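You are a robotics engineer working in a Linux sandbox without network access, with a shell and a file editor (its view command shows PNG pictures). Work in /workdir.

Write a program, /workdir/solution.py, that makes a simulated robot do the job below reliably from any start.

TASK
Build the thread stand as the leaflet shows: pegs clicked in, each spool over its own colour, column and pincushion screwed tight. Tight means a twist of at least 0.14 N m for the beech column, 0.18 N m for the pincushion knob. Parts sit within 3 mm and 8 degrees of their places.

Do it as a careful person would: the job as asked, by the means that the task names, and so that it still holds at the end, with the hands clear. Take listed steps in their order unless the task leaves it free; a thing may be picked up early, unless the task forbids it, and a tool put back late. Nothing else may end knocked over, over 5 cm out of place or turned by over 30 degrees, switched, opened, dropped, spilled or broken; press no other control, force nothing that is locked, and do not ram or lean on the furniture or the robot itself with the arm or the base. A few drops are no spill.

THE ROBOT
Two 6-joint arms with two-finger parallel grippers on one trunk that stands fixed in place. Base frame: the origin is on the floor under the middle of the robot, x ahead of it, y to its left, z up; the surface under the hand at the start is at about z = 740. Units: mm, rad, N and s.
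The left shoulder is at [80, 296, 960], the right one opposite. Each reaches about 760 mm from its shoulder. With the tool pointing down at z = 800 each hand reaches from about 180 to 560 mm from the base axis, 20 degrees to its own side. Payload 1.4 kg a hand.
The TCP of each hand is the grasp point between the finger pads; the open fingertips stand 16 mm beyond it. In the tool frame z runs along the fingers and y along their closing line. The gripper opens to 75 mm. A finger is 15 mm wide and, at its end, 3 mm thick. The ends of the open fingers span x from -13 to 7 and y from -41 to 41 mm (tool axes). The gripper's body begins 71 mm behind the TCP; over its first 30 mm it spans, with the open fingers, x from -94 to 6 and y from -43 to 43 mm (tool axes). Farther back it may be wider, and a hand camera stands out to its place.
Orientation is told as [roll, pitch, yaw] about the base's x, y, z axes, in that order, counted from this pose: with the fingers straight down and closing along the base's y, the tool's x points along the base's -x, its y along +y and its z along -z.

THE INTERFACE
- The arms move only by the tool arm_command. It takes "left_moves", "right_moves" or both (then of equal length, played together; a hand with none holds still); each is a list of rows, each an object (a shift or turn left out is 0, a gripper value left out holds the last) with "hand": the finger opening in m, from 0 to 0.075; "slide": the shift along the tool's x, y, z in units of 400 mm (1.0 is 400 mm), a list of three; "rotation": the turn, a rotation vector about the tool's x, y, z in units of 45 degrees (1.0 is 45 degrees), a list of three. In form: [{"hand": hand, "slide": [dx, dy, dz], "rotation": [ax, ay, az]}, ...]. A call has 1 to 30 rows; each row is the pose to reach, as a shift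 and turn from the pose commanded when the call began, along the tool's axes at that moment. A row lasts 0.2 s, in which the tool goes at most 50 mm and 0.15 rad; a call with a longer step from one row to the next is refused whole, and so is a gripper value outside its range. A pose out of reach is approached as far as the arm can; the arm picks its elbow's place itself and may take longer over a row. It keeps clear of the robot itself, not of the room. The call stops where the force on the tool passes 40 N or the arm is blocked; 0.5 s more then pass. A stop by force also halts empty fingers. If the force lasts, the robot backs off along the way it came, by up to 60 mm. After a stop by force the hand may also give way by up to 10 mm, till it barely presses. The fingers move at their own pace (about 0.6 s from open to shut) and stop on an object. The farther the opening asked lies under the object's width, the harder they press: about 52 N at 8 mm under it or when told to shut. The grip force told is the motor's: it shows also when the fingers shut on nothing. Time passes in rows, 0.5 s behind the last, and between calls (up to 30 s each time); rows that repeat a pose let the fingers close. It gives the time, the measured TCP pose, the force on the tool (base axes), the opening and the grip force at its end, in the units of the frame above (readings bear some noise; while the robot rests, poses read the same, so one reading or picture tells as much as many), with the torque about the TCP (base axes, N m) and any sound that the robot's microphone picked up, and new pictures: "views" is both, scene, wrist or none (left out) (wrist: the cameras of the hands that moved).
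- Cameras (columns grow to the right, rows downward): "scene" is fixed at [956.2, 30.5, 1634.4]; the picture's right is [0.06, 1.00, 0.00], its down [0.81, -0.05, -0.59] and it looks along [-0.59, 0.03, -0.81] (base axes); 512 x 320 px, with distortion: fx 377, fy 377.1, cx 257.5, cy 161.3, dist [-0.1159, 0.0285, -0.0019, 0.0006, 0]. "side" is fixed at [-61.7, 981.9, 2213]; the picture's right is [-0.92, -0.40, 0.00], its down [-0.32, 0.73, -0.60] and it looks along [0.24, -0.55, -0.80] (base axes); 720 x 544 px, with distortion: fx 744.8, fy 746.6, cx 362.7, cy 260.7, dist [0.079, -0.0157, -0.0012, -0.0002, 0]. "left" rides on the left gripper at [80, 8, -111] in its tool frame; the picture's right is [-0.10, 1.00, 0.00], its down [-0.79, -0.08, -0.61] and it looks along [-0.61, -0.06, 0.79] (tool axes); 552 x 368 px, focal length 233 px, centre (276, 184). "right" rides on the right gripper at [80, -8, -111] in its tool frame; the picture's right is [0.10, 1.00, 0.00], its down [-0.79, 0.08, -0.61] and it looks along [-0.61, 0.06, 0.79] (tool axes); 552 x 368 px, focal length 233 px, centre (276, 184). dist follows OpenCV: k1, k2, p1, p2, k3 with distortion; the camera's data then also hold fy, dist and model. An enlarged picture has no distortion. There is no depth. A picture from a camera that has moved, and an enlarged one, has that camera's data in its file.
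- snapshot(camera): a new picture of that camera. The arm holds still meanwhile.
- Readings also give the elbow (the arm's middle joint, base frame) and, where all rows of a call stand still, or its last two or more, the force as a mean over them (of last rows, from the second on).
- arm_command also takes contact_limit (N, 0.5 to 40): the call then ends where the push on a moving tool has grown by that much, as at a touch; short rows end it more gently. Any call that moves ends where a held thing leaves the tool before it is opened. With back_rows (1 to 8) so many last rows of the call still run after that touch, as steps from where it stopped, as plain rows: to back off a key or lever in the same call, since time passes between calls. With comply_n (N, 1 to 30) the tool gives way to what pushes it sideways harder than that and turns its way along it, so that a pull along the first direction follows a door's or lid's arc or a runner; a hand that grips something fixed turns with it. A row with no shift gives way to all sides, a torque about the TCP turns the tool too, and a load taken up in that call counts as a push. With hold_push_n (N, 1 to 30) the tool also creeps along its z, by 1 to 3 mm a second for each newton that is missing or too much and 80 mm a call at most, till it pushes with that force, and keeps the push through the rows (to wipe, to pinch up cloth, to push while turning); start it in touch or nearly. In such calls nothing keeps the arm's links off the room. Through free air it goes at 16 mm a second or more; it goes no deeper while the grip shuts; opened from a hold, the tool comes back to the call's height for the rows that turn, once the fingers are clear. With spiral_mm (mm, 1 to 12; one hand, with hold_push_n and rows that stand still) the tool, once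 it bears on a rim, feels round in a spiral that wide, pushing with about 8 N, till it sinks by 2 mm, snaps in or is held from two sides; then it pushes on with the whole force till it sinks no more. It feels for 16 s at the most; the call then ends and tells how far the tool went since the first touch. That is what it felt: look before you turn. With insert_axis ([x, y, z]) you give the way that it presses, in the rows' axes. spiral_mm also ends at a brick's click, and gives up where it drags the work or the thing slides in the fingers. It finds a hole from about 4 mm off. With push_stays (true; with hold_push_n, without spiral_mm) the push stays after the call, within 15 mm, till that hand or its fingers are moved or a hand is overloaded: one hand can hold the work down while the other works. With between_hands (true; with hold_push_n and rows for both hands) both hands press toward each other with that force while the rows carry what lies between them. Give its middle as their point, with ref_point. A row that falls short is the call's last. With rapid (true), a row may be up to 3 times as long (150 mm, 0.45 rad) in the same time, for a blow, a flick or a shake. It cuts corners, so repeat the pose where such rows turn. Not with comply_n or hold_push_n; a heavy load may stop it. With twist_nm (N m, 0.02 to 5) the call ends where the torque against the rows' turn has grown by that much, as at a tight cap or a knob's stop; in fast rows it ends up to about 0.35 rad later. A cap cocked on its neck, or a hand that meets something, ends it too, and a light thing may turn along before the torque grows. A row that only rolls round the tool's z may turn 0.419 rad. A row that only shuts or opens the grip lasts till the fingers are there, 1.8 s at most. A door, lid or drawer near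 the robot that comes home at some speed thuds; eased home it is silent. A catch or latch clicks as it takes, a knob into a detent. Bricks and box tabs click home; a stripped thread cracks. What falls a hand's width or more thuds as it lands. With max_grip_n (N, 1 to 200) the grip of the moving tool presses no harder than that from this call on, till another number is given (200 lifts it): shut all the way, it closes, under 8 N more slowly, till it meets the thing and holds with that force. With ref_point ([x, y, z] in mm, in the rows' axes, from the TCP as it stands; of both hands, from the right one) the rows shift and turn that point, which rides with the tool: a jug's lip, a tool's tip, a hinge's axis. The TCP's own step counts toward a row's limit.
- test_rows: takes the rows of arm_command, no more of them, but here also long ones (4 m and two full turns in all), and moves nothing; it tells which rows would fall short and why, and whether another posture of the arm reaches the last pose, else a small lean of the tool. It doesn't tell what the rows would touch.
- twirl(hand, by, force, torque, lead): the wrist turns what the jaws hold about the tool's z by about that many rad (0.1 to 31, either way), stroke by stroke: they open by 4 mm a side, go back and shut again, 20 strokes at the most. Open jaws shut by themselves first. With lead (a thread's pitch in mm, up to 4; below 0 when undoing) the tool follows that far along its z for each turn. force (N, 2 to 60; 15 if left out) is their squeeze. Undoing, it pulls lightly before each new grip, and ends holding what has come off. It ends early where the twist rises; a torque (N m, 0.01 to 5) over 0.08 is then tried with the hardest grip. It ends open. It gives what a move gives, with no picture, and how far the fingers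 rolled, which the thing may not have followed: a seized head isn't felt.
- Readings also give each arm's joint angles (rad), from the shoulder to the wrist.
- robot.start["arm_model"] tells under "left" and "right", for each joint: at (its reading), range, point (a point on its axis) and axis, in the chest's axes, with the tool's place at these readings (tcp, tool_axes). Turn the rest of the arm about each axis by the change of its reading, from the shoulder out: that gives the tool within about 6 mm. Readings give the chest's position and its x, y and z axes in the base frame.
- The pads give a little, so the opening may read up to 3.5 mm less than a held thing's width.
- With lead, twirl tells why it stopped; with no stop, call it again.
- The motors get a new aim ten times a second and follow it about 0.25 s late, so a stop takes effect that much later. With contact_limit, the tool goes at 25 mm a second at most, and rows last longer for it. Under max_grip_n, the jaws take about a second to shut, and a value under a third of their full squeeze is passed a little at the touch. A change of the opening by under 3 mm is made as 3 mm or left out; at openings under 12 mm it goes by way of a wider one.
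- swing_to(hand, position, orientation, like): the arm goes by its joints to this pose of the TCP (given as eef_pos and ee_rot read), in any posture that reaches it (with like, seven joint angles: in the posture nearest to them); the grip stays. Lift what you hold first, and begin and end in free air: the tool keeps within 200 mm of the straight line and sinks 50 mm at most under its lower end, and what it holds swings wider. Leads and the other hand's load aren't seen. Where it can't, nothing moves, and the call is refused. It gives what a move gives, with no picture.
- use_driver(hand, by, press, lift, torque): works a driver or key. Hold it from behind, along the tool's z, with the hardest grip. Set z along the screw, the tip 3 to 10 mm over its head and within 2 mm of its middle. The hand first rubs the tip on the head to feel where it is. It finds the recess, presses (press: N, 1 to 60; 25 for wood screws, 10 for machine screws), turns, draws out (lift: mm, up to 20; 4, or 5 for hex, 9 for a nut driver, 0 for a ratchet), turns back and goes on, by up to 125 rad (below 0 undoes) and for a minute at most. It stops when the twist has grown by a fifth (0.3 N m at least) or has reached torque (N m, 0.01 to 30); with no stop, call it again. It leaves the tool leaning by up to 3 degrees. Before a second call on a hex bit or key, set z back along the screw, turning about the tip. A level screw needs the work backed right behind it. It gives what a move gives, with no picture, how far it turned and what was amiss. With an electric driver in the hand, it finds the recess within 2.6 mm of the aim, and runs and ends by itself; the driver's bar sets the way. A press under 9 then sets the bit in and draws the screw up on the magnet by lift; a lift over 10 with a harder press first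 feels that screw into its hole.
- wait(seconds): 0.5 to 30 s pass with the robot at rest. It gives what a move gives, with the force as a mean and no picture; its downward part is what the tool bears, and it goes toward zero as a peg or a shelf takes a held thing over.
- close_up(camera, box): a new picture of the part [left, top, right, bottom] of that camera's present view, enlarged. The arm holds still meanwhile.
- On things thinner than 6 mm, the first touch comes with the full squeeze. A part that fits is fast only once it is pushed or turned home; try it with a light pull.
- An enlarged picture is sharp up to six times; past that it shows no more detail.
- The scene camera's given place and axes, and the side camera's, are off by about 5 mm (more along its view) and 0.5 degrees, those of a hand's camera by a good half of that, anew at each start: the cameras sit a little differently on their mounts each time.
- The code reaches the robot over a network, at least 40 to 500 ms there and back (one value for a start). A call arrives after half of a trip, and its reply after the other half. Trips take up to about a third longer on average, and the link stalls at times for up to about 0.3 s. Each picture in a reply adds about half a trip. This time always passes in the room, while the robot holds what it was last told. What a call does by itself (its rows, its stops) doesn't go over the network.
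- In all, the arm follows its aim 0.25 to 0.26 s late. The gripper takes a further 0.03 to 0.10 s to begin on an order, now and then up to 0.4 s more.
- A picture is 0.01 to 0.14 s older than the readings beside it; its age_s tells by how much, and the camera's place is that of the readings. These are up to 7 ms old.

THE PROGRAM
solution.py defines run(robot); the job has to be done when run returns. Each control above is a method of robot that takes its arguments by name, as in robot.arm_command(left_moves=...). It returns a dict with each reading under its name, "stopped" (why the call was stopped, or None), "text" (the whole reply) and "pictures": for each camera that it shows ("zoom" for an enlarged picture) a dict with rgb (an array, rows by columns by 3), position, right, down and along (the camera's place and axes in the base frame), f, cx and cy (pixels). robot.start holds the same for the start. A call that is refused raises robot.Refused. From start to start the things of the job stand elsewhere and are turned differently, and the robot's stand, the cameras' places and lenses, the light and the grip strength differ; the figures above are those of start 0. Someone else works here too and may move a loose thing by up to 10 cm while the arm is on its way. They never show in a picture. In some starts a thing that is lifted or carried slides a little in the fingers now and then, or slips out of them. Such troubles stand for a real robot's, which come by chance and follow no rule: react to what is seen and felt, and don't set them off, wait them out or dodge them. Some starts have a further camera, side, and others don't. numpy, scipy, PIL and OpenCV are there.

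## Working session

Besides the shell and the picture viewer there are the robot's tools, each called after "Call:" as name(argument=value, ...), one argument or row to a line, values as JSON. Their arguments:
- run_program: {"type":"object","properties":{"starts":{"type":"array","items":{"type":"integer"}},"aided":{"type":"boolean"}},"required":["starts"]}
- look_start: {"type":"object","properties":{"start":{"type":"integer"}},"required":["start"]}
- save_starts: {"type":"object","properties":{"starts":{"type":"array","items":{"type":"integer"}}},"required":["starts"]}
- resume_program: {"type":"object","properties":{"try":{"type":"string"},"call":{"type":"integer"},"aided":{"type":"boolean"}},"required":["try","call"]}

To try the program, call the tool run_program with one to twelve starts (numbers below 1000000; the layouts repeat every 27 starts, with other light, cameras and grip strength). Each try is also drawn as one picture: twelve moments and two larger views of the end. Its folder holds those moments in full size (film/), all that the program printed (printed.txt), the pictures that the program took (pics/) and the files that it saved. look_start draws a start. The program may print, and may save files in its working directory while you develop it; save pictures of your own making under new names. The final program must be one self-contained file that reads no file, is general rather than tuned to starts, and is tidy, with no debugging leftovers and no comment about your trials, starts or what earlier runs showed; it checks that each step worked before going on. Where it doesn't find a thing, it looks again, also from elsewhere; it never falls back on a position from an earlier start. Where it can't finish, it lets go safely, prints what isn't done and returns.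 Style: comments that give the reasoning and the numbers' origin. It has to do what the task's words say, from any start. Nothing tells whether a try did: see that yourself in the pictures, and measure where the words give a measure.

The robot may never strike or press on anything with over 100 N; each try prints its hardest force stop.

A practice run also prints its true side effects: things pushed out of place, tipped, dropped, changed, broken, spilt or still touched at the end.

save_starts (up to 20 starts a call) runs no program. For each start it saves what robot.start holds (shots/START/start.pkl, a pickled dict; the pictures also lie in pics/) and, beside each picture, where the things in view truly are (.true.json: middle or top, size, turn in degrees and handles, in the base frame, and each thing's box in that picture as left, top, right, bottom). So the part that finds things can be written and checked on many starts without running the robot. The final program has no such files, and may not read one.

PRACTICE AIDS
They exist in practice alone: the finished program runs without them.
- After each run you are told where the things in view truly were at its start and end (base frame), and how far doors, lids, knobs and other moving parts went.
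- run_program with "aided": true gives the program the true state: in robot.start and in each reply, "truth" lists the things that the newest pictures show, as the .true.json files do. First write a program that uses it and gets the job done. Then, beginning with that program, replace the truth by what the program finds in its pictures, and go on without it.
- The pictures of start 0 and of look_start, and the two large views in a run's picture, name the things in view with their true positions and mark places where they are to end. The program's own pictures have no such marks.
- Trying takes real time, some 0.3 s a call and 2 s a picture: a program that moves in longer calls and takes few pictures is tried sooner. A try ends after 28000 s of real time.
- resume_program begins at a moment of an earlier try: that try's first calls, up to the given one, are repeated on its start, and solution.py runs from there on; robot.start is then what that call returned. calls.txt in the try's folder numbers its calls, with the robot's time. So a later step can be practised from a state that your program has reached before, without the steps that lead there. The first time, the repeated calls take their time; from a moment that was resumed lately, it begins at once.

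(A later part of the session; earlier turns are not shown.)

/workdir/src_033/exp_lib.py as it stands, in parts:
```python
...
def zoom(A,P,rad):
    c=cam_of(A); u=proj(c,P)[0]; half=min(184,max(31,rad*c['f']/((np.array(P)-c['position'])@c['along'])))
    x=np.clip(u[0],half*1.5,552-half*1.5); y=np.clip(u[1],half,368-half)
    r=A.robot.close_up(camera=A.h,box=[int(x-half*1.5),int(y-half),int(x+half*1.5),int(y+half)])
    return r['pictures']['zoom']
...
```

Call:
run_program(
  starts=[110,114,115,119,120,121,123,126,127,128,130,134],
)

```text
start 110: the program ran to its end; ended at 2233 s after 1057 calls; force stops 0; side effects: none; picture: runs/033_start110/film.png
truly, at the start (base frame, mm): thread stand base middle [526.0, 9.0, 760.0], turned -103.0 degrees; cotton spool middle [605.0, -366.0, 764.0], turned -113.0 degrees; cotton spool middle [500.0, -185.0, 764.0], turned 0.0 degrees; cotton spool middle [551.0, -368.0, 764.0], turned -151.0 degrees; cotton spool middle [375.0, -281.0, 764.0], turned 21.0 degrees; cotton spool middle [433.0, -323.0, 764.0], turned 90.0 degrees; bobbin shelf middle [614.0, 252.0, 757.0], turned -65.0 degrees; pink bobbin middle [385.0, -11.0, 746.0], turned 60.0 degrees; pink bobbin middle [438.0, -241.0, 750.0], turned -134.0 degrees; pink bobbin middle [370.0, -331.0, 750.0], turned -5.0 degrees; beech column middle [617.0, 383.0, 796.0], turned -85.0 degrees; spool peg middle [417.0, 370.0, 780.0], turned -85.0 degrees; spool peg middle [425.0, 285.0, 780.0], turned -85.0 degrees; spool peg middle [433.0, 201.0, 780.0], turned -85.0 degrees; spool peg middle [501.0, 337.0, 780.0], turned -85.0 degrees; spool peg middle [509.0, 248.0, 780.0], turned -85.0 degrees
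truly, at the end (base frame, mm): thread stand base middle [522.0, 12.0, 760.0], turned -129.0 degrees; cotton spool middle [475.0, 52.0, 803.0], turned -126.0 degrees; cotton spool middle [470.0, -22.0, 803.0], turned -2.0 degrees; cotton spool middle [537.0, -48.0, 803.0], turned -170.0 degrees; cotton spool middle [584.0, 9.0, 804.0], turned 36.0 degrees; cotton spool middle [544.0, 70.0, 803.0], turned 75.0 degrees; bobbin shelf middle [521.0, 12.0, 849.0], turned -125.0 degrees; pink bobbin middle [550.0, -7.0, 849.0], turned 84.0 degrees; pink bobbin middle [525.0, 47.0, 849.0], turned -107.0 degrees; pink bobbin middle [490.0, -2.0, 849.0], turned 49.0 degrees; beech column middle [522.0, 12.0, 818.0], turned -157.0 degrees; spool peg middle [545.0, 70.0, 798.0], turned -140.0 degrees; spool peg middle [474.0, 51.0, 798.0], turned 158.0 degrees; spool peg middle [538.0, -48.0, 798.0], turned -131.0 degrees; spool peg middle [584.0, 9.0, 798.0], turned -162.0 degrees; spool peg middle [470.0, -21.0, 798.0], turned -142.0 degrees
The column is tight at 0.42 N m after 4.1 turns.
The column is on.
The peg is on.
Setback: the peg can't be lined up with its seat.
The peg is on.
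The peg is on.
The peg is on.
The peg is on.
The white spool is on.
The green spool is on.
The red spool is on.
The yellow spool is on.
The blue spool is on.
The shelf is on.
The bobbin is on.
The bobbin is on.
The bobbin is on.
The pincushion is tight at 0.78 N m after 6.2 turns.
The pincushion is on.
The thread stand is built.

start 114: the program ran to its end; ended at 1800 s after 813 calls; force stops 0; side effects: none; picture: runs/033_start114/film.png
truly, at the start (base frame, mm): thread stand base middle [393.0, -9.0, 760.0], turned -7.0 degrees; cotton spool middle [530.0, -393.0, 764.0], turned 95.0 degrees; cotton spool middle [315.0, -264.0, 764.0], turned 8.0 degrees; cotton spool middle [368.0, -332.0, 764.0], turned -74.0 degrees; cotton spool middle [446.0, -285.0, 764.0], turned -166.0 degrees; cotton spool middle [345.0, -394.0, 764.0], turned 100.0 degrees; bobbin shelf middle [484.0, 234.0, 757.0], turned -67.0 degrees; pink bobbin middle [360.0, -231.0, 750.0], turned 105.0 degrees; pink bobbin middle [313.0, -338.0, 750.0], turned 57.0 degrees; pink bobbin middle [498.0, -329.0, 750.0], turned 53.0 degrees; beech column middle [493.0, 364.0, 796.0], turned -87.0 degrees; spool peg middle [293.0, 359.0, 780.0], turned -87.0 degrees; spool peg middle [297.0, 274.0, 780.0], turned -87.0 degrees; spool peg middle [302.0, 189.0, 780.0], turned -87.0 degrees; spool peg middle [375.0, 323.0, 780.0], turned -87.0 degrees; spool peg middle [379.0, 233.0, 780.0], turned -87.0 degrees
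truly, at the end (base frame, mm): thread stand base middle [392.0, -8.0, 760.0], turned -7.0 degrees; cotton spool middle [384.0, -70.0, 803.0], turned 98.0 degrees; cotton spool middle [449.0, -34.0, 803.0], turned 38.0 degrees; cotton spool middle [434.0, 37.0, 803.0], turned -42.0 degrees; cotton spool middle [362.0, 46.0, 803.0], turned -102.0 degrees; cotton spool middle [331.0, -20.0, 803.0], turned 131.0 degrees; bobbin shelf middle [392.0, -8.0, 849.0], turned -128.0 degrees; pink bobbin middle [396.0, 26.0, 849.0], turned 131.0 degrees; pink bobbin middle [360.0, -21.0, 849.0], turned 99.0 degrees; pink bobbin middle [419.0, -29.0, 849.0], turned 78.0 degrees; beech column middle [392.0, -8.0, 818.0], turned -144.0 degrees; spool peg middle [435.0, 37.0, 798.0], turned -82.0 degrees; spool peg middle [362.0, 46.0, 798.0], turned -57.0 degrees; spool peg middle [331.0, -20.0, 798.0], turned -141.0 degrees; spool peg middle [385.0, -70.0, 798.0], turned -143.0 degrees; spool peg middle [449.0, -34.0, 798.0], turned -121.0 degrees
The column is tight at 0.54 N m after 4.1 turns.
The column is on.
The peg is on.
The peg is on.
The peg is on.
The peg is on.
The peg is on.
The green spool is on.
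The yellow spool is on.
The red spool is on.
The white spool is on.
The blue spool is on.
The shelf is on.
The bobbin is on.
The bobbin is on.
The bobbin is on.
The pincushion is tight at 0.63 N m after 6.1 turns.
The pincushion is on.
The thread stand is built.

start 115: the program ran to its end; ended at 1618 s after 846 calls; force stops 0; side effects: none; picture: runs/033_start115/film.png
truly, at the start (base frame, mm): thread stand base middle [364.0, 42.0, 760.0], turned 162.0 degrees; cotton spool middle [316.0, -182.0, 764.0], turned -92.0 degrees; cotton spool middle [458.0, -153.0, 764.0], turned -91.0 degrees; cotton spool middle [350.0, -324.0, 764.0], turned -23.0 degrees; cotton spool middle [294.0, -315.0, 764.0], turned 133.0 degrees; cotton spool middle [253.0, -208.0, 764.0], turned 100.0 degrees; bobbin shelf middle [456.0, 309.0, 757.0], turned -72.0 degrees; pink bobbin middle [445.0, -111.0, 750.0], turned -19.0 degrees; pink bobbin middle [376.0, -271.0, 750.0], turned 136.0 degrees; pink bobbin middle [308.0, -251.0, 750.0], turned -13.0 degrees; beech column middle [475.0, 438.0, 796.0], turned -92.0 degrees; spool peg middle [276.0, 450.0, 780.0], turned -92.0 degrees; spool peg middle [273.0, 365.0, 780.0], turned -92.0 degrees; spool peg middle [269.0, 280.0, 780.0], turned -92.0 degrees; spool peg middle [354.0, 407.0, 780.0], turned -92.0 degrees; spool peg middle [351.0, 317.0, 780.0], turned -92.0 degrees
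truly, at the end (base frame, mm): thread stand base middle [364.0, 42.0, 760.0], turned 161.0 degrees; cotton spool middle [383.0, 101.0, 803.0], turned -64.0 degrees; cotton spool middle [314.0, 79.0, 803.0], turned -30.0 degrees; cotton spool middle [313.0, 6.0, 803.0], turned 12.0 degrees; cotton spool middle [383.0, -17.0, 803.0], turned -167.0 degrees; cotton spool middle [425.0, 41.0, 803.0], turned 137.0 degrees; bobbin shelf middle [364.0, 42.0, 849.0], turned -79.0 degrees; pink bobbin middle [398.0, 48.0, 849.0], turned -17.0 degrees; pink bobbin middle [342.0, 68.0, 849.0], turned -156.0 degrees; pink bobbin middle [353.0, 9.0, 849.0], turned 18.0 degrees; beech column middle [364.0, 42.0, 818.0], turned -145.0 degrees; spool peg middle [382.0, -17.0, 798.0], turned 178.0 degrees; spool peg middle [313.0, 6.0, 798.0], turned 171.0 degrees; spool peg middle [384.0, 101.0, 798.0], turned -74.0 degrees; spool peg middle [314.0, 79.0, 798.0], turned 128.0 degrees; spool peg middle [426.0, 42.0, 798.0], turned -133.0 degrees
The column is tight at 0.37 N m after 4.1 turns.
The column is on.
The peg is on.
The peg is on.
The peg is on.
The peg is on.
The peg is on.
The red spool is on.
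The blue spool is on.
The white spool is on.
The yellow spool is on.
The green spool is on.
The shelf is on.
The bobbin is on.
The bobbin is on.
The bobbin is on.
The pincushion is tight at 0.59 N m after 6.1 turns.
The pincushion is on.
The thread stand is built.

start 119: the program ran to its end; ended at 2131 s after 871 calls; force stops 0; side effects: sew spool blue on the floor; picture: runs/033_start119/film.png
truly, at the start (base frame, mm): thread stand base middle [429.0, 119.0, 760.0], turned 20.0 degrees; cotton spool middle [537.0, -135.0, 764.0], turned 38.0 degrees; cotton spool middle [433.0, -98.0, 764.0], turned 44.0 degrees; cotton spool middle [383.0, -250.0, 764.0], turned -61.0 degrees; cotton spool middle [545.0, -239.0, 764.0], turned 37.0 degrees; cotton spool middle [476.0, -278.0, 764.0], turned -123.0 degrees; bobbin shelf middle [585.0, 338.0, 757.0], turned -69.0 degrees; pink bobbin middle [590.0, -48.0, 758.0], turned -23.0 degrees; pink bobbin middle [615.0, -140.0, 758.0], turned -90.0 degrees; pink bobbin middle [428.0, -179.0, 750.0], turned 10.0 degrees; beech column middle [598.0, 469.0, 796.0], turned -89.0 degrees; spool peg middle [398.0, 471.0, 780.0], turned -89.0 degrees; spool peg middle [399.0, 386.0, 780.0], turned -89.0 degrees; spool peg middle [400.0, 301.0, 780.0], turned -89.0 degrees; spool peg middle [478.0, 432.0, 780.0], turned -89.0 degrees; spool peg middle [480.0, 342.0, 780.0], turned -89.0 degrees
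truly, at the end (base frame, mm): thread stand base middle [429.0, 119.0, 760.0], turned 20.0 degrees; cotton spool middle [450.0, 60.0, 803.0], turned 55.0 degrees; cotton spool middle [490.0, 121.0, 803.0], turned 63.0 degrees; cotton spool middle [445.0, 179.0, 803.0], turned -16.0 degrees; cotton spool middle [-202.0, 325.0, 14.0], turned 56.0 degrees; cotton spool middle [380.0, 80.0, 803.0], turned -88.0 degrees; bobbin shelf middle [428.0, 118.0, 849.0], turned -93.0 degrees; pink bobbin middle [412.0, 150.0, 849.0], turned 11.0 degrees; pink bobbin middle [409.0, 89.0, 849.0], turned -45.0 degrees; pink bobbin middle [463.0, 116.0, 849.0], turned 50.0 degrees; beech column middle [429.0, 119.0, 818.0], turned -138.0 degrees; spool peg middle [491.0, 121.0, 798.0], turned 172.0 degrees; spool peg middle [450.0, 61.0, 798.0], turned -157.0 degrees; spool peg middle [377.0, 153.0, 798.0], turned -47.0 degrees; spool peg middle [445.0, 179.0, 798.0], turned -126.0 degrees; spool peg middle [380.0, 81.0, 798.0], turned -157.0 degrees
The column is tight at 0.46 N m after 4.1 turns.
The column is on.
The peg is on.
The peg is on.
The peg is on.
The peg is on.
The peg is on.
The green spool is on.
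The blue spool is on.
The yellow spool isn't where it was expected; looking for it.
Setback: the yellow spool has turned up elsewhere.
The yellow spool is on.
The red spool is on.
The white spool is on.
The shelf is on.
The bobbin is on.
The bobbin is on.
The bobbin is on.
The pincushion is tight at 0.58 N m after 6.1 turns.
The pincushion is on.
The thread stand is built.

start 120: the program ran to its end; ended at 1926 s after 854 calls; force stops 0; side effects: none; picture: runs/033_start120/film.png
truly, at the start (base frame, mm): thread stand base middle [321.0, -3.0, 760.0], turned -36.0 degrees; cotton spool middle [280.0, -239.0, 764.0], turned -87.0 degrees; cotton spool middle [324.0, -196.0, 764.0], turned -28.0 degrees; cotton spool middle [380.0, -353.0, 764.0], turned -167.0 degrees; cotton spool middle [471.0, -301.0, 764.0], turned -60.0 degrees; cotton spool middle [319.0, -359.0, 764.0], turned 41.0 degrees; bobbin shelf middle [479.0, 259.0, 757.0], turned -70.0 degrees; pink bobbin middle [209.0, -212.0, 750.0], turned 175.0 degrees; pink bobbin middle [339.0, -299.0, 750.0], turned -127.0 degrees; pink bobbin middle [373.0, -247.0, 750.0], turned -168.0 degrees; beech column middle [493.0, 389.0, 796.0], turned -90.0 degrees; spool peg middle [293.0, 393.0, 780.0], turned -90.0 degrees; spool peg middle [294.0, 308.0, 780.0], turned -90.0 degrees; spool peg middle [294.0, 223.0, 780.0], turned -90.0 degrees; spool peg middle [373.0, 353.0, 780.0], turned -90.0 degrees; spool peg middle [374.0, 263.0, 780.0], turned -90.0 degrees
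truly, at the end (base frame, mm): thread stand base middle [321.0, -3.0, 760.0], turned -36.0 degrees; cotton spool middle [284.0, -53.0, 803.0], turned -100.0 degrees; cotton spool middle [358.0, -53.0, 803.0], turned -10.0 degrees; cotton spool middle [380.0, 16.0, 803.0], turned -114.0 degrees; cotton spool middle [321.0, 59.0, 803.0], turned -4.0 degrees; cotton spool middle [262.0, 16.0, 803.0], turned 146.0 degrees; bobbin shelf middle [321.0, -3.0, 849.0], turned -36.0 degrees; pink bobbin middle [335.0, -35.0, 849.0], turned 110.0 degrees; pink bobbin middle [341.0, 24.0, 849.0], turned -24.0 degrees; pink bobbin middle [287.0, 0.0, 849.0], turned -152.0 degrees; beech column middle [321.0, -3.0, 818.0], turned 168.0 degrees; spool peg middle [358.0, -53.0, 798.0], turned 157.0 degrees; spool peg middle [285.0, -53.0, 798.0], turned 163.0 degrees; spool peg middle [380.0, 17.0, 798.0], turned -80.0 degrees; spool peg middle [262.0, 16.0, 797.0], turned 162.0 degrees; spool peg middle [321.0, 59.0, 798.0], turned -89.0 degrees
The column is tight at 0.61 N m after 4.1 turns.
The column is on.
The peg is on.
The peg is on.
The peg is on.
The peg is on.
The peg is on.
The red spool is on.
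The blue spool is on.
The green spool is on.
The white spool is on.
The yellow spool is on.
The shelf is on.
The bobbin is on.
The bobbin is on.
Setback: the bobbin can't be taken as planned.
The bobbin is on.
The pincushion is tight at 0.63 N m after 6.1 turns.
The pincushion is on.
The thread stand is built.

start 121: the program ran to its end; ended at 1539 s after 836 calls; force stops 0; side effects: none; picture: runs/033_start121/film.png
truly, at the start (base frame, mm): thread stand base middle [395.0, 20.0, 760.0], turned 78.0 degrees; cotton spool middle [452.0, -228.0, 764.0], turned -98.0 degrees; cotton spool middle [456.0, -173.0, 764.0], turned 80.0 degrees; cotton spool middle [469.0, -294.0, 764.0], turned 173.0 degrees; cotton spool middle [336.0, -289.0, 764.0], turned 141.0 degrees; cotton spool middle [400.0, -317.0, 764.0], turned -61.0 degrees; bobbin shelf middle [566.0, 255.0, 757.0], turned -65.0 degrees; pink bobbin middle [399.0, -191.0, 750.0], turned -5.0 degrees; pink bobbin middle [556.0, -343.0, 750.0], turned 34.0 degrees; pink bobbin middle [395.0, -235.0, 750.0], turned -45.0 degrees; beech column middle [570.0, 386.0, 796.0], turned -85.0 degrees; spool peg middle [371.0, 374.0, 780.0], turned -85.0 degrees; spool peg middle [378.0, 289.0, 780.0], turned -85.0 degrees; spool peg middle [385.0, 205.0, 780.0], turned -85.0 degrees; spool peg middle [454.0, 341.0, 780.0], turned -85.0 degrees; spool peg middle [461.0, 251.0, 780.0], turned -85.0 degrees
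truly, at the end (base frame, mm): thread stand base middle [395.0, 20.0, 760.0], turned 78.0 degrees; cotton spool middle [455.0, 7.0, 803.0], turned -100.0 degrees; cotton spool middle [426.0, 73.0, 803.0], turned 97.0 degrees; cotton spool middle [354.0, 67.0, 803.0], turned -108.0 degrees; cotton spool middle [338.0, -5.0, 803.0], turned 161.0 degrees; cotton spool middle [401.0, -41.0, 803.0], turned -45.0 degrees; bobbin shelf middle [394.0, 21.0, 849.0], turned -161.0 degrees; pink bobbin middle [405.0, -11.0, 849.0], turned -16.0 degrees; pink bobbin middle [416.0, 48.0, 849.0], turned 70.0 degrees; pink bobbin middle [360.0, 29.0, 849.0], turned -40.0 degrees; beech column middle [395.0, 20.0, 818.0], turned -129.0 degrees; spool peg middle [401.0, -41.0, 798.0], turned -142.0 degrees; spool peg middle [354.0, 67.0, 798.0], turned -55.0 degrees; spool peg middle [338.0, -4.0, 798.0], turned -139.0 degrees; spool peg middle [455.0, 7.0, 798.0], turned -128.0 degrees; spool peg middle [426.0, 74.0, 798.0], turned -103.0 degrees
The column is tight at 0.53 N m after 4.1 turns.
The column is on.
The peg is on.
The peg is on.
The peg is on.
The peg is on.
The peg is on.
The red spool isn't where it was expected; looking for it.
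Setback: the red spool has turned up elsewhere.
The red spool is on.
The yellow spool is on.
The white spool is on.
The green spool is on.
The blue spool is on.
The shelf is on.
The bobbin is on.
The bobbin is on.
The bobbin is on.
The pincushion is tight at 0.71 N m after 6.1 turns.
The pincushion is on.
The thread stand is built.

start 123: the program ran to its end; ended at 2207 s after 934 calls; force stops 0; side effects: none; picture: runs/033_start123/film.png
truly, at the start (base frame, mm): thread stand base middle [466.0, 104.0, 760.0], turned 129.0 degrees; cotton spool middle [597.0, -164.0, 764.0], turned 24.0 degrees; cotton spool middle [635.0, 29.0, 760.0], turned -61.0 degrees; cotton spool middle [483.0, -130.0, 764.0], turned -33.0 degrees; cotton spool middle [376.0, -170.0, 764.0], turned 33.0 degrees; cotton spool middle [399.0, -272.0, 764.0], turned 45.0 degrees; bobbin shelf middle [599.0, 360.0, 757.0], turned -65.0 degrees; pink bobbin middle [640.0, -100.0, 750.0], turned 106.0 degrees; pink bobbin middle [486.0, -269.0, 750.0], turned -94.0 degrees; pink bobbin middle [551.0, -165.0, 750.0], turned -169.0 degrees; beech column middle [603.0, 491.0, 796.0], turned -85.0 degrees; spool peg middle [404.0, 479.0, 780.0], turned -85.0 degrees; spool peg middle [411.0, 395.0, 780.0], turned -85.0 degrees; spool peg middle [418.0, 310.0, 780.0], turned -85.0 degrees; spool peg middle [487.0, 446.0, 780.0], turned -85.0 degrees; spool peg middle [494.0, 356.0, 780.0], turned -85.0 degrees
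truly, at the end (base frame, mm): thread stand base middle [468.0, 108.0, 760.0], turned 70.0 degrees; cotton spool middle [526.0, 87.0, 803.0], turned 63.0 degrees; cotton spool middle [506.0, 157.0, 803.0], turned 1.0 degrees; cotton spool middle [433.0, 159.0, 803.0], turned -72.0 degrees; cotton spool middle [409.0, 91.0, 803.0], turned -1.0 degrees; cotton spool middle [466.0, 46.0, 803.0], turned 53.0 degrees; bobbin shelf middle [468.0, 108.0, 849.0], turned -49.0 degrees; pink bobbin middle [494.0, 131.0, 849.0], turned 149.0 degrees; pink bobbin middle [435.0, 119.0, 849.0], turned -79.0 degrees; pink bobbin middle [474.0, 74.0, 849.0], turned -116.0 degrees; beech column middle [468.0, 108.0, 818.0], turned 169.0 degrees; spool peg middle [526.0, 87.0, 798.0], turned 172.0 degrees; spool peg middle [433.0, 159.0, 798.0], turned 105.0 degrees; spool peg middle [506.0, 157.0, 798.0], turned -115.0 degrees; spool peg middle [409.0, 91.0, 798.0], turned 174.0 degrees; spool peg middle [466.0, 46.0, 798.0], turned 146.0 degrees
The column is tight at 0.25 N m after 4.1 turns.
The column is on.
The peg is on.
The peg is on.
The peg is on.
The peg is on.
The peg is on.
The white spool is on.
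The green spool is on.
The blue spool is on.
The red spool isn't where it was expected; looking for it.
Setback: the red spool has turned up elsewhere.
The red spool is on.
Setback: the left arm was stopped: stopped in row 10 (left hand): the held thing left the tool; the commanded pose is now the measured one.
The yellow spool isn't where it was expected; looking for it.
Setback: the yellow spool has turned up elsewhere.
The yellow spool is on.
The shelf is on.
The bobbin is on.
The bobbin is on.
The bobbin is on.
The pincushion is tight at 0.62 N m after 6.1 turns.
The pincushion is on.
The thread stand is built.

start 126: the program ran to its end; ended at 1833 s after 895 calls; force stops 0; side effects: none; picture: runs/033_start126/film.png
truly, at the start (base frame, mm): thread stand base middle [443.0, 106.0, 760.0], turned -31.0 degrees; cotton spool middle [490.0, -135.0, 764.0], turned -90.0 degrees; cotton spool middle [637.0, 81.0, 760.0], turned 48.0 degrees; cotton spool middle [409.0, -158.0, 764.0], turned -135.0 degrees; cotton spool middle [418.0, -214.0, 764.0], turned 11.0 degrees; cotton spool middle [552.0, -277.0, 764.0], turned 3.0 degrees; bobbin shelf middle [609.0, 360.0, 757.0], turned -69.0 degrees; pink bobbin middle [403.0, -57.0, 754.0], turned -156.0 degrees; pink bobbin middle [453.0, -278.0, 750.0], turned 156.0 degrees; pink bobbin middle [614.0, -191.0, 750.0], turned -5.0 degrees; beech column middle [622.0, 490.0, 796.0], turned -89.0 degrees; spool peg middle [422.0, 491.0, 780.0], turned -89.0 degrees; spool peg middle [423.0, 406.0, 780.0], turned -89.0 degrees; spool peg middle [425.0, 321.0, 780.0], turned -89.0 degrees; spool peg middle [502.0, 453.0, 780.0], turned -89.0 degrees; spool peg middle [504.0, 363.0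, 780.0], turned -89.0 degrees
truly, at the end (base frame, mm): thread stand base middle [443.0, 106.0, 760.0], turned -31.0 degrees; cotton spool middle [411.0, 52.0, 803.0], turned -68.0 degrees; cotton spool middle [484.0, 60.0, 803.0], turned 130.0 degrees; cotton spool middle [500.0, 130.0, 803.0], turned -159.0 degrees; cotton spool middle [436.0, 167.0, 803.0], turned 39.0 degrees; cotton spool middle [383.0, 119.0, 803.0], turned 61.0 degrees; bobbin shelf middle [444.0, 107.0, 849.0], turned -150.0 degrees; pink bobbin middle [461.0, 137.0, 849.0], turned -117.0 degrees; pink bobbin middle [461.0, 77.0, 849.0], turned -170.0 degrees; pink bobbin middle [409.0, 107.0, 849.0], turned 32.0 degrees; beech column middle [443.0, 106.0, 818.0], turned -106.0 degrees; spool peg middle [437.0, 168.0, 798.0], turned -109.0 degrees; spool peg middle [484.0, 60.0, 798.0], turned -133.0 degrees; spool peg middle [382.0, 120.0, 798.0], turned 177.0 degrees; spool peg middle [411.0, 53.0, 798.0], turned -148.0 degrees; spool peg middle [500.0, 131.0, 798.0], turned -123.0 degrees
The column is tight at 0.44 N m after 4.1 turns.
The column is on.
The peg is on.
The peg is on.
The peg is on.
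The peg is on.
The peg is on.
The yellow spool is on.
The blue spool is on.
The green spool is on.
The white spool is on.
The red spool is on.
The shelf is on.
The bobbin is on.
The bobbin is on.
The bobbin is on.
The pincushion is tight at 0.48 N m after 6.1 turns.
The pincushion is on.
The thread stand is built.

start 127: the program ran to its end; ended at 1768 s after 884 calls; force stops 0; side effects: none; picture: runs/033_start127/film.png
truly, at the start (base frame, mm): thread stand base middle [427.0, -26.0, 760.0], turned -107.0 degrees; cotton spool middle [299.0, -284.0, 764.0], turned 179.0 degrees; cotton spool middle [425.0, -218.0, 764.0], turned 92.0 degrees; cotton spool middle [523.0, -375.0, 764.0], turned 55.0 degrees; cotton spool middle [294.0, -361.0, 764.0], turned 22.0 degrees; cotton spool middle [348.0, -381.0, 764.0], turned -176.0 degrees; bobbin shelf middle [504.0, 202.0, 757.0], turned -69.0 degrees; pink bobbin middle [265.0, -96.0, 746.0], turned 65.0 degrees; pink bobbin middle [507.0, -313.0, 750.0], turned -20.0 degrees; pink bobbin middle [461.0, -287.0, 750.0], turned 98.0 degrees; beech column middle [517.0, 332.0, 796.0], turned -89.0 degrees; spool peg middle [317.0, 333.0, 780.0], turned -89.0 degrees; spool peg middle [318.0, 248.0, 780.0], turned -89.0 degrees; spool peg middle [320.0, 163.0, 780.0], turned -89.0 degrees; spool peg middle [398.0, 295.0, 780.0], turned -89.0 degrees; spool peg middle [399.0, 205.0, 780.0], turned -89.0 degrees
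truly, at the end (base frame, mm): thread stand base middle [427.0, -26.0, 760.0], turned -107.0 degrees; cotton spool middle [368.0, -7.0, 803.0], turned -85.0 degrees; cotton spool middle [390.0, -76.0, 803.0], turned 50.0 degrees; cotton spool middle [463.0, -76.0, 803.0], turned 64.0 degrees; cotton spool middle [486.0, -6.0, 803.0], turned 147.0 degrees; cotton spool middle [427.0, 36.0, 803.0], turned -116.0 degrees; bobbin shelf middle [427.0, -27.0, 849.0], turned -106.0 degrees; pink bobbin middle [402.0, -51.0, 849.0], turned 18.0 degrees; pink bobbin middle [460.0, -37.0, 849.0], turned 25.0 degrees; pink bobbin middle [419.0, 7.0, 849.0], turned 153.0 degrees; beech column middle [427.0, -26.0, 818.0], turned -137.0 degrees; spool peg middle [426.0, 36.0, 798.0], turned -100.0 degrees; spool peg middle [391.0, -76.0, 798.0], turned -125.0 degrees; spool peg middle [368.0, -7.0, 798.0], turned -166.0 degrees; spool peg middle [486.0, -6.0, 798.0], turned -103.0 degrees; spool peg middle [464.0, -76.0, 798.0], turned -101.0 degrees
The column is tight at 0.34 N m after 4.1 turns.
The column is on.
The peg is on.
The peg is on.
The peg is on.
The peg is on.
The peg is on.
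The blue spool is on.
The white spool is on.
The green spool is on.
The red spool is on.
The yellow spool is on.
The shelf is on.
The bobbin is on.
The bobbin is on.
The bobbin is on.
The pincushion is tight at 0.61 N m after 6.1 turns.
The pincushion is on.
The thread stand is built.

start 128: the program ran to its end; ended at 1853 s after 935 calls; force stops 0; side effects: none; picture: runs/033_start128/film.png
truly, at the start (base frame, mm): thread stand base middle [457.0, 24.0, 760.0], turned 64.0 degrees; cotton spool middle [523.0, -229.0, 764.0], turned -42.0 degrees; cotton spool middle [434.0, -203.0, 764.0], turned 147.0 degrees; cotton spool middle [460.0, -263.0, 764.0], turned -154.0 degrees; cotton spool middle [435.0, -316.0, 764.0], turned -72.0 degrees; cotton spool middle [371.0, -339.0, 764.0], turned -131.0 degrees; bobbin shelf middle [582.0, 279.0, 757.0], turned -65.0 degrees; pink bobbin middle [657.0, -39.0, 746.0], turned 93.0 degrees; pink bobbin middle [537.0, -362.0, 750.0], turned -104.0 degrees; pink bobbin middle [569.0, -250.0, 750.0], turned -67.0 degrees; beech column middle [585.0, 409.0, 796.0], turned -85.0 degrees; spool peg middle [385.0, 396.0, 780.0], turned -85.0 degrees; spool peg middle [393.0, 311.0, 780.0], turned -85.0 degrees; spool peg middle [401.0, 227.0, 780.0], turned -85.0 degrees; spool peg middle [469.0, 363.0, 780.0], turned -85.0 degrees; spool peg middle [477.0, 274.0, 780.0], turned -85.0 degrees
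truly, at the end (base frame, mm): thread stand base middle [457.0, 23.0, 760.0], turned 64.0 degrees; cotton spool middle [513.0, -4.0, 803.0], turned -34.0 degrees; cotton spool middle [500.0, 67.0, 803.0], turned -160.0 degrees; cotton spool middle [427.0, 77.0, 804.0], turned -81.0 degrees; cotton spool middle [395.0, 12.0, 803.0], turned -57.0 degrees; bobbin shelf middle [456.0, 24.0, 849.0], turned -58.0 degrees; pink bobbin middle [457.0, -11.0, 849.0], turned 131.0 degrees; pink bobbin middle [425.0, 40.0, 849.0], turned -87.0 degrees; pink bobbin middle [486.0, 42.0, 849.0], turned -24.0 degrees; beech column middle [457.0, 23.0, 818.0], turned -128.0 degrees; spool peg middle [396.0, 12.0, 798.0], turned 169.0 degrees; spool peg middle [428.0, 78.0, 798.0], turned -70.0 degrees; spool peg middle [513.0, -4.0, 798.0], turned -124.0 degrees; spool peg middle [448.0, -38.0, 798.0], turned -114.0 degrees; spool peg middle [500.0, 67.0, 798.0], turned -118.0 degrees; pincushion knob middle [457.0, 23.0, 877.0], turned 12.0 degrees
The column is tight at 0.48 N m after 4.0 turns.
The column is on.
The peg is on.
The peg is on.
The peg is on.
The peg is on.
The peg is on.
The yellow spool is on.
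The red spool is on.
The green spool is on.
The white spool is on.
The blue spool is on.
The shelf is on.
The bobbin is on.
The bobbin is on.
The bobbin is on.
The pincushion is tight at 0.60 N m after 6.1 turns.
The pincushion is on.
The thread stand is built.

start 130: the program ran to its end; ended at 2092 s after 1182 calls; force stops 0; side effects: none; picture: runs/033_start130/film.png
truly, at the start (base frame, mm): thread stand base middle [494.0, -36.0, 760.0], turned -30.0 degrees; cotton spool middle [398.0, -381.0, 764.0], turned 3.0 degrees; cotton spool middle [574.0, -262.0, 764.0], turned 146.0 degrees; cotton spool middle [461.0, -373.0, 764.0], turned -168.0 degrees; cotton spool middle [591.0, -390.0, 764.0], turned -77.0 degrees; cotton spool middle [463.0, -429.0, 764.0], turned 22.0 degrees; bobbin shelf middle [585.0, 207.0, 757.0], turned -68.0 degrees; pink bobbin middle [473.0, -216.0, 750.0], turned -117.0 degrees; pink bobbin middle [381.0, -289.0, 750.0], turned -59.0 degrees; pink bobbin middle [435.0, -293.0, 750.0], turned 130.0 degrees; beech column middle [597.0, 337.0, 796.0], turned -88.0 degrees; spool peg middle [397.0, 337.0, 780.0], turned -88.0 degrees; spool peg middle [399.0, 252.0, 780.0], turned -88.0 degrees; spool peg middle [402.0, 167.0, 780.0], turned -88.0 degrees; spool peg middle [478.0, 299.0, 780.0], turned -88.0 degrees; spool peg middle [480.0, 209.0, 780.0], turned -88.0 degrees
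truly, at the end (base frame, mm): thread stand base middle [494.0, -36.0, 760.0], turned -31.0 degrees; cotton spool middle [463.0, -90.0, 803.0], turned 74.0 degrees; cotton spool middle [535.0, -83.0, 803.0], turned -176.0 degrees; cotton spool middle [551.0, -11.0, 803.0], turned -110.0 degrees; cotton spool middle [488.0, 25.0, 803.0], turned -13.0 degrees; cotton spool middle [434.0, -23.0, 803.0], turned 27.0 degrees; bobbin shelf middle [494.0, -36.0, 849.0], turned -151.0 degrees; pink bobbin middle [510.0, -68.0, 849.0], turned -139.0 degrees; pink bobbin middle [459.0, -36.0, 849.0], turned -40.0 degrees; pink bobbin middle [512.0, -7.0, 849.0], turned 145.0 degrees; beech column middle [494.0, -36.0, 818.0], turned -133.0 degrees; spool peg middle [462.0, -89.0, 798.0], turned -128.0 degrees; spool peg middle [488.0, 26.0, 798.0], turned -83.0 degrees; spool peg middle [551.0, -11.0, 798.0], turned -124.0 degrees; spool peg middle [434.0, -22.0, 798.0], turned -167.0 degrees; spool peg middle [535.0, -82.0, 798.0], turned -57.0 degrees
The column is tight at 0.39 N m after 4.1 turns.
The column is on.
The peg is on.
Setback: the peg doesn't go on.
The peg is on.
The base isn't where it was expected; looking for it.
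Setback: the base has been found again.
The peg is on.
The peg is on.
The peg is on.
The green spool is on.
The blue spool is on.
The yellow spool is on.
The white spool is on.
The red spool is on.
The shelf is on.
The bobbin is on.
The bobbin is on.
The bobbin is on.
The pincushion is tight at 0.78 N m after 6.2 turns.
The pincushion is on.
The thread stand is built.

start 134: the program ran to its end; ended at 1852 s after 884 calls; force stops 0; side effects: none; picture: runs/033_start134/film.png
truly, at the start (base frame, mm): thread stand base middle [353.0, 58.0, 760.0], turned 166.0 degrees; cotton spool middle [388.0, -188.0, 764.0], turned -180.0 degrees; cotton spool middle [320.0, -184.0, 764.0], turned 57.0 degrees; cotton spool middle [446.0, -239.0, 764.0], turned 106.0 degrees; cotton spool middle [371.0, -272.0, 764.0], turned 93.0 degrees; cotton spool middle [536.0, -191.0, 764.0], turned -5.0 degrees; bobbin shelf middle [572.0, 299.0, 757.0], turned -70.0 degrees; pink bobbin middle [609.0, -18.0, 746.0], turned -172.0 degrees; pink bobbin middle [497.0, -280.0, 750.0], turned 170.0 degrees; pink bobbin middle [428.0, -184.0, 750.0], turned -6.0 degrees; beech column middle [588.0, 429.0, 796.0], turned -90.0 degrees; spool peg middle [388.0, 435.0, 780.0], turned -90.0 degrees; spool peg middle [387.0, 350.0, 780.0], turned -90.0 degrees; spool peg middle [387.0, 265.0, 780.0], turned -90.0 degrees; spool peg middle [467.0, 394.0, 780.0], turned -90.0 degrees; spool peg middle [467.0, 304.0, 780.0], turned -90.0 degrees
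truly, at the end (base frame, mm): thread stand base middle [353.0, 58.0, 760.0], turned 166.0 degrees; cotton spool middle [369.0, 118.0, 803.0], turned -146.0 degrees; cotton spool middle [300.0, 92.0, 804.0], turned 115.0 degrees; cotton spool middle [305.0, 18.0, 803.0], turned 141.0 degrees; cotton spool middle [376.0, 0.0, 803.0], turned 108.0 degrees; cotton spool middle [415.0, 61.0, 803.0], turned 17.0 degrees; bobbin shelf middle [353.0, 57.0, 849.0], turned -76.0 degrees; pink bobbin middle [344.0, 23.0, 849.0], turned -141.0 degrees; pink bobbin middle [329.0, 82.0, 849.0], turned -87.0 degrees; pink bobbin middle [386.0, 65.0, 849.0], turned 43.0 degrees; beech column middle [353.0, 58.0, 818.0], turned -137.0 degrees; spool peg middle [305.0, 18.0, 798.0], turned -166.0 degrees; spool peg middle [301.0, 91.0, 798.0], turned 144.0 degrees; spool peg middle [368.0, 118.0, 797.0], turned -106.0 degrees; spool peg middle [415.0, 62.0, 798.0], turned -146.0 degrees; spool peg middle [376.0, 0.0, 798.0], turned -128.0 degrees
The column is tight at 0.54 N m after 4.1 turns.
The column is on.
The peg is on.
The peg is on.
The peg is on.
The peg is on.
The peg is on.
The red spool is on.
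The white spool is on.
The yellow spool is on.
The blue spool is on.
The green spool is on.
Setback: the left arm was stopped: stopped in row 14 (left hand): the held thing left the tool; the commanded pose is now the measured one.
The shelf isn't where it was expected; looking for it.
Setback: the shelf has turned up elsewhere.
The shelf is on.
The bobbin is on.
The bobbin is on.
The bobbin is on.
The pincushion is tight at 0.64 N m after 6.1 turns.
The pincushion is on.
The thread stand is built.
```

View /workdir/runs/033_start119/film.png

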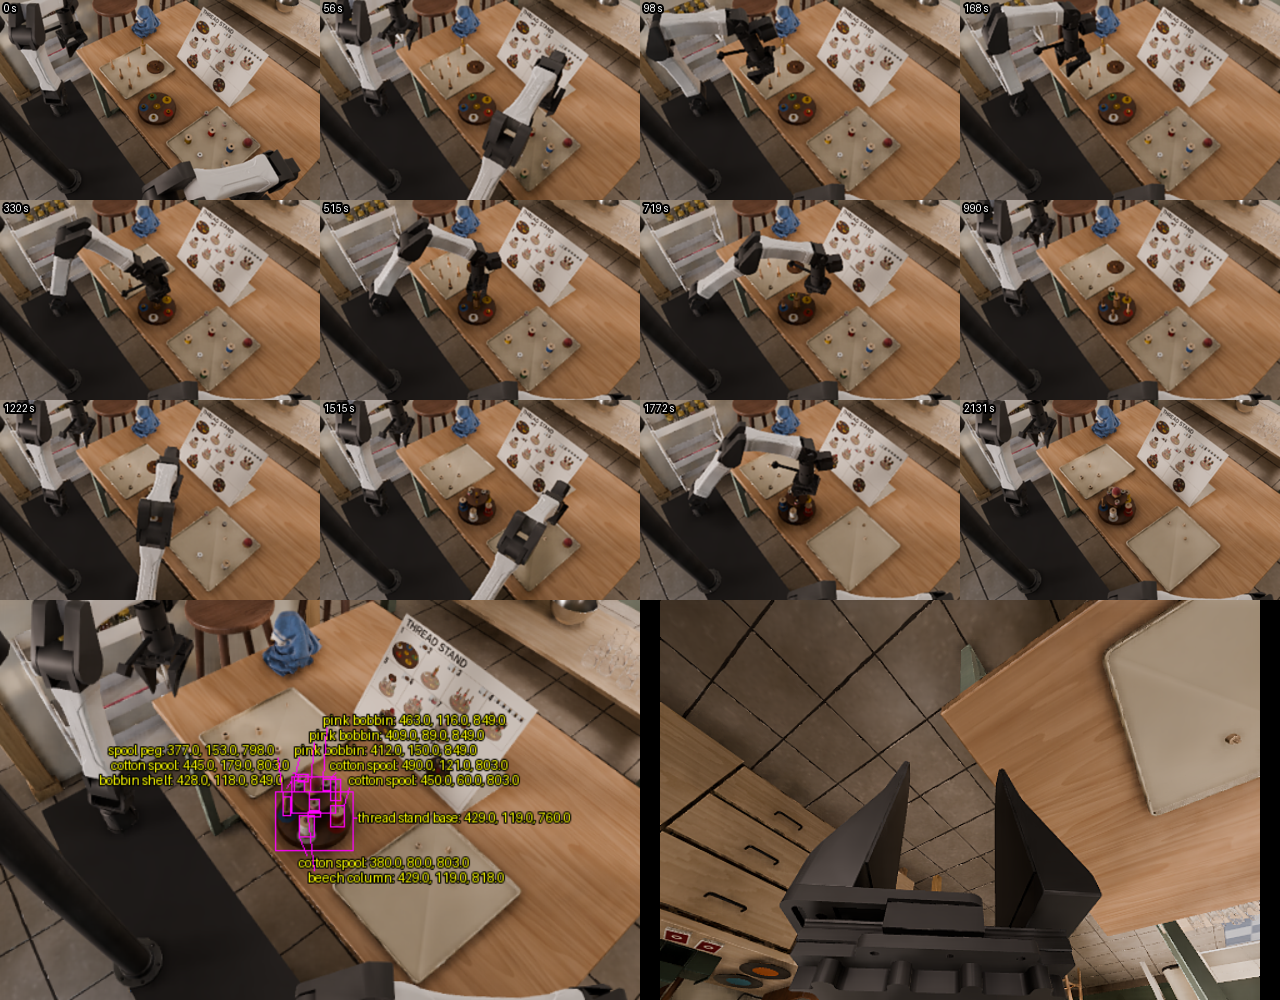

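```bash
cd /workdir; ls runs/033_start119; ls runs/033_start119/film; ls runs/033_start119/pics | wc -l; ls runs/033_start119/pics | sed -n '200,204p'; cat runs/033_start119/pics/$(ls runs/033_start119/pics | grep json | sed -n 120p) | head -c 600; echo; sed -n '400,403p' runs/033_start119/calls.txt | cut -c1-200
```

```text
calls.txt
film
film.png
pics
printed.txt
solution.py
00_0s.png
01_56s.png
02_98s.png
03_168s.png
04_330s.png
05_515s.png
06_719s.png
07_990s.png
08_1222s.png
09_1515s.png
10_1772s.png
11_2131s.png
576
350_zoom.png
351_zoom.json
351_zoom.png
353_zoom.json
353_zoom.png
{"position": [370.6, 208.5, 969.9], "right": [0.3761, 0.9263, -0.0221], "down": [0.7224, -0.2782, 0.633], "along": [0.5802, -0.2541, -0.7738], "f": 400.8, "cx": 415.3, "cy": 316.4, "age_s": 0.028}
400 1022.8 s arm_command
401 1023.3 s close_up
402 1024.2 s close_up
403 1025.2 s close_up
```

```bash
cd /workdir && cat > pc.py <<'EOF'
"""pc.py RUN from to [cols scale]: tiles the run's own pictures between two call numbers"""
import sys,glob,cv2,numpy as np,os
run,a,b=sys.argv[1],int(sys.argv[2]),int(sys.argv[3]); cols=int(sys.argv[4]) if len(sys.argv)>4 else 6; sc=float(sys.argv[5]) if len(sys.argv)>5 else .5
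P=sorted((int(os.path.basename(p).split('_')[0]),p) for p in glob.glob(f'runs/{run}/pics/*zoom.png')); I=[]
for n,p in P:
    if a<=n<=b:
        im=cv2.resize(cv2.imread(p),None,fx=sc,fy=sc,interpolation=cv2.INTER_AREA); im=cv2.resize(im,(int(552*sc),int(368*sc))); cv2.putText(im,str(n),(4,16),0,.55,(0,255,255),1); I.append(im)
I+=[0*I[0]]*(-len(I)%cols)
cv2.imwrite('v/m.png',np.vstack([np.hstack(I[k:k+cols]) for k in range(0,len(I),cols)]))
EOF
python3 pc.py 033_start119 408 470
```

```text
(no output)
```

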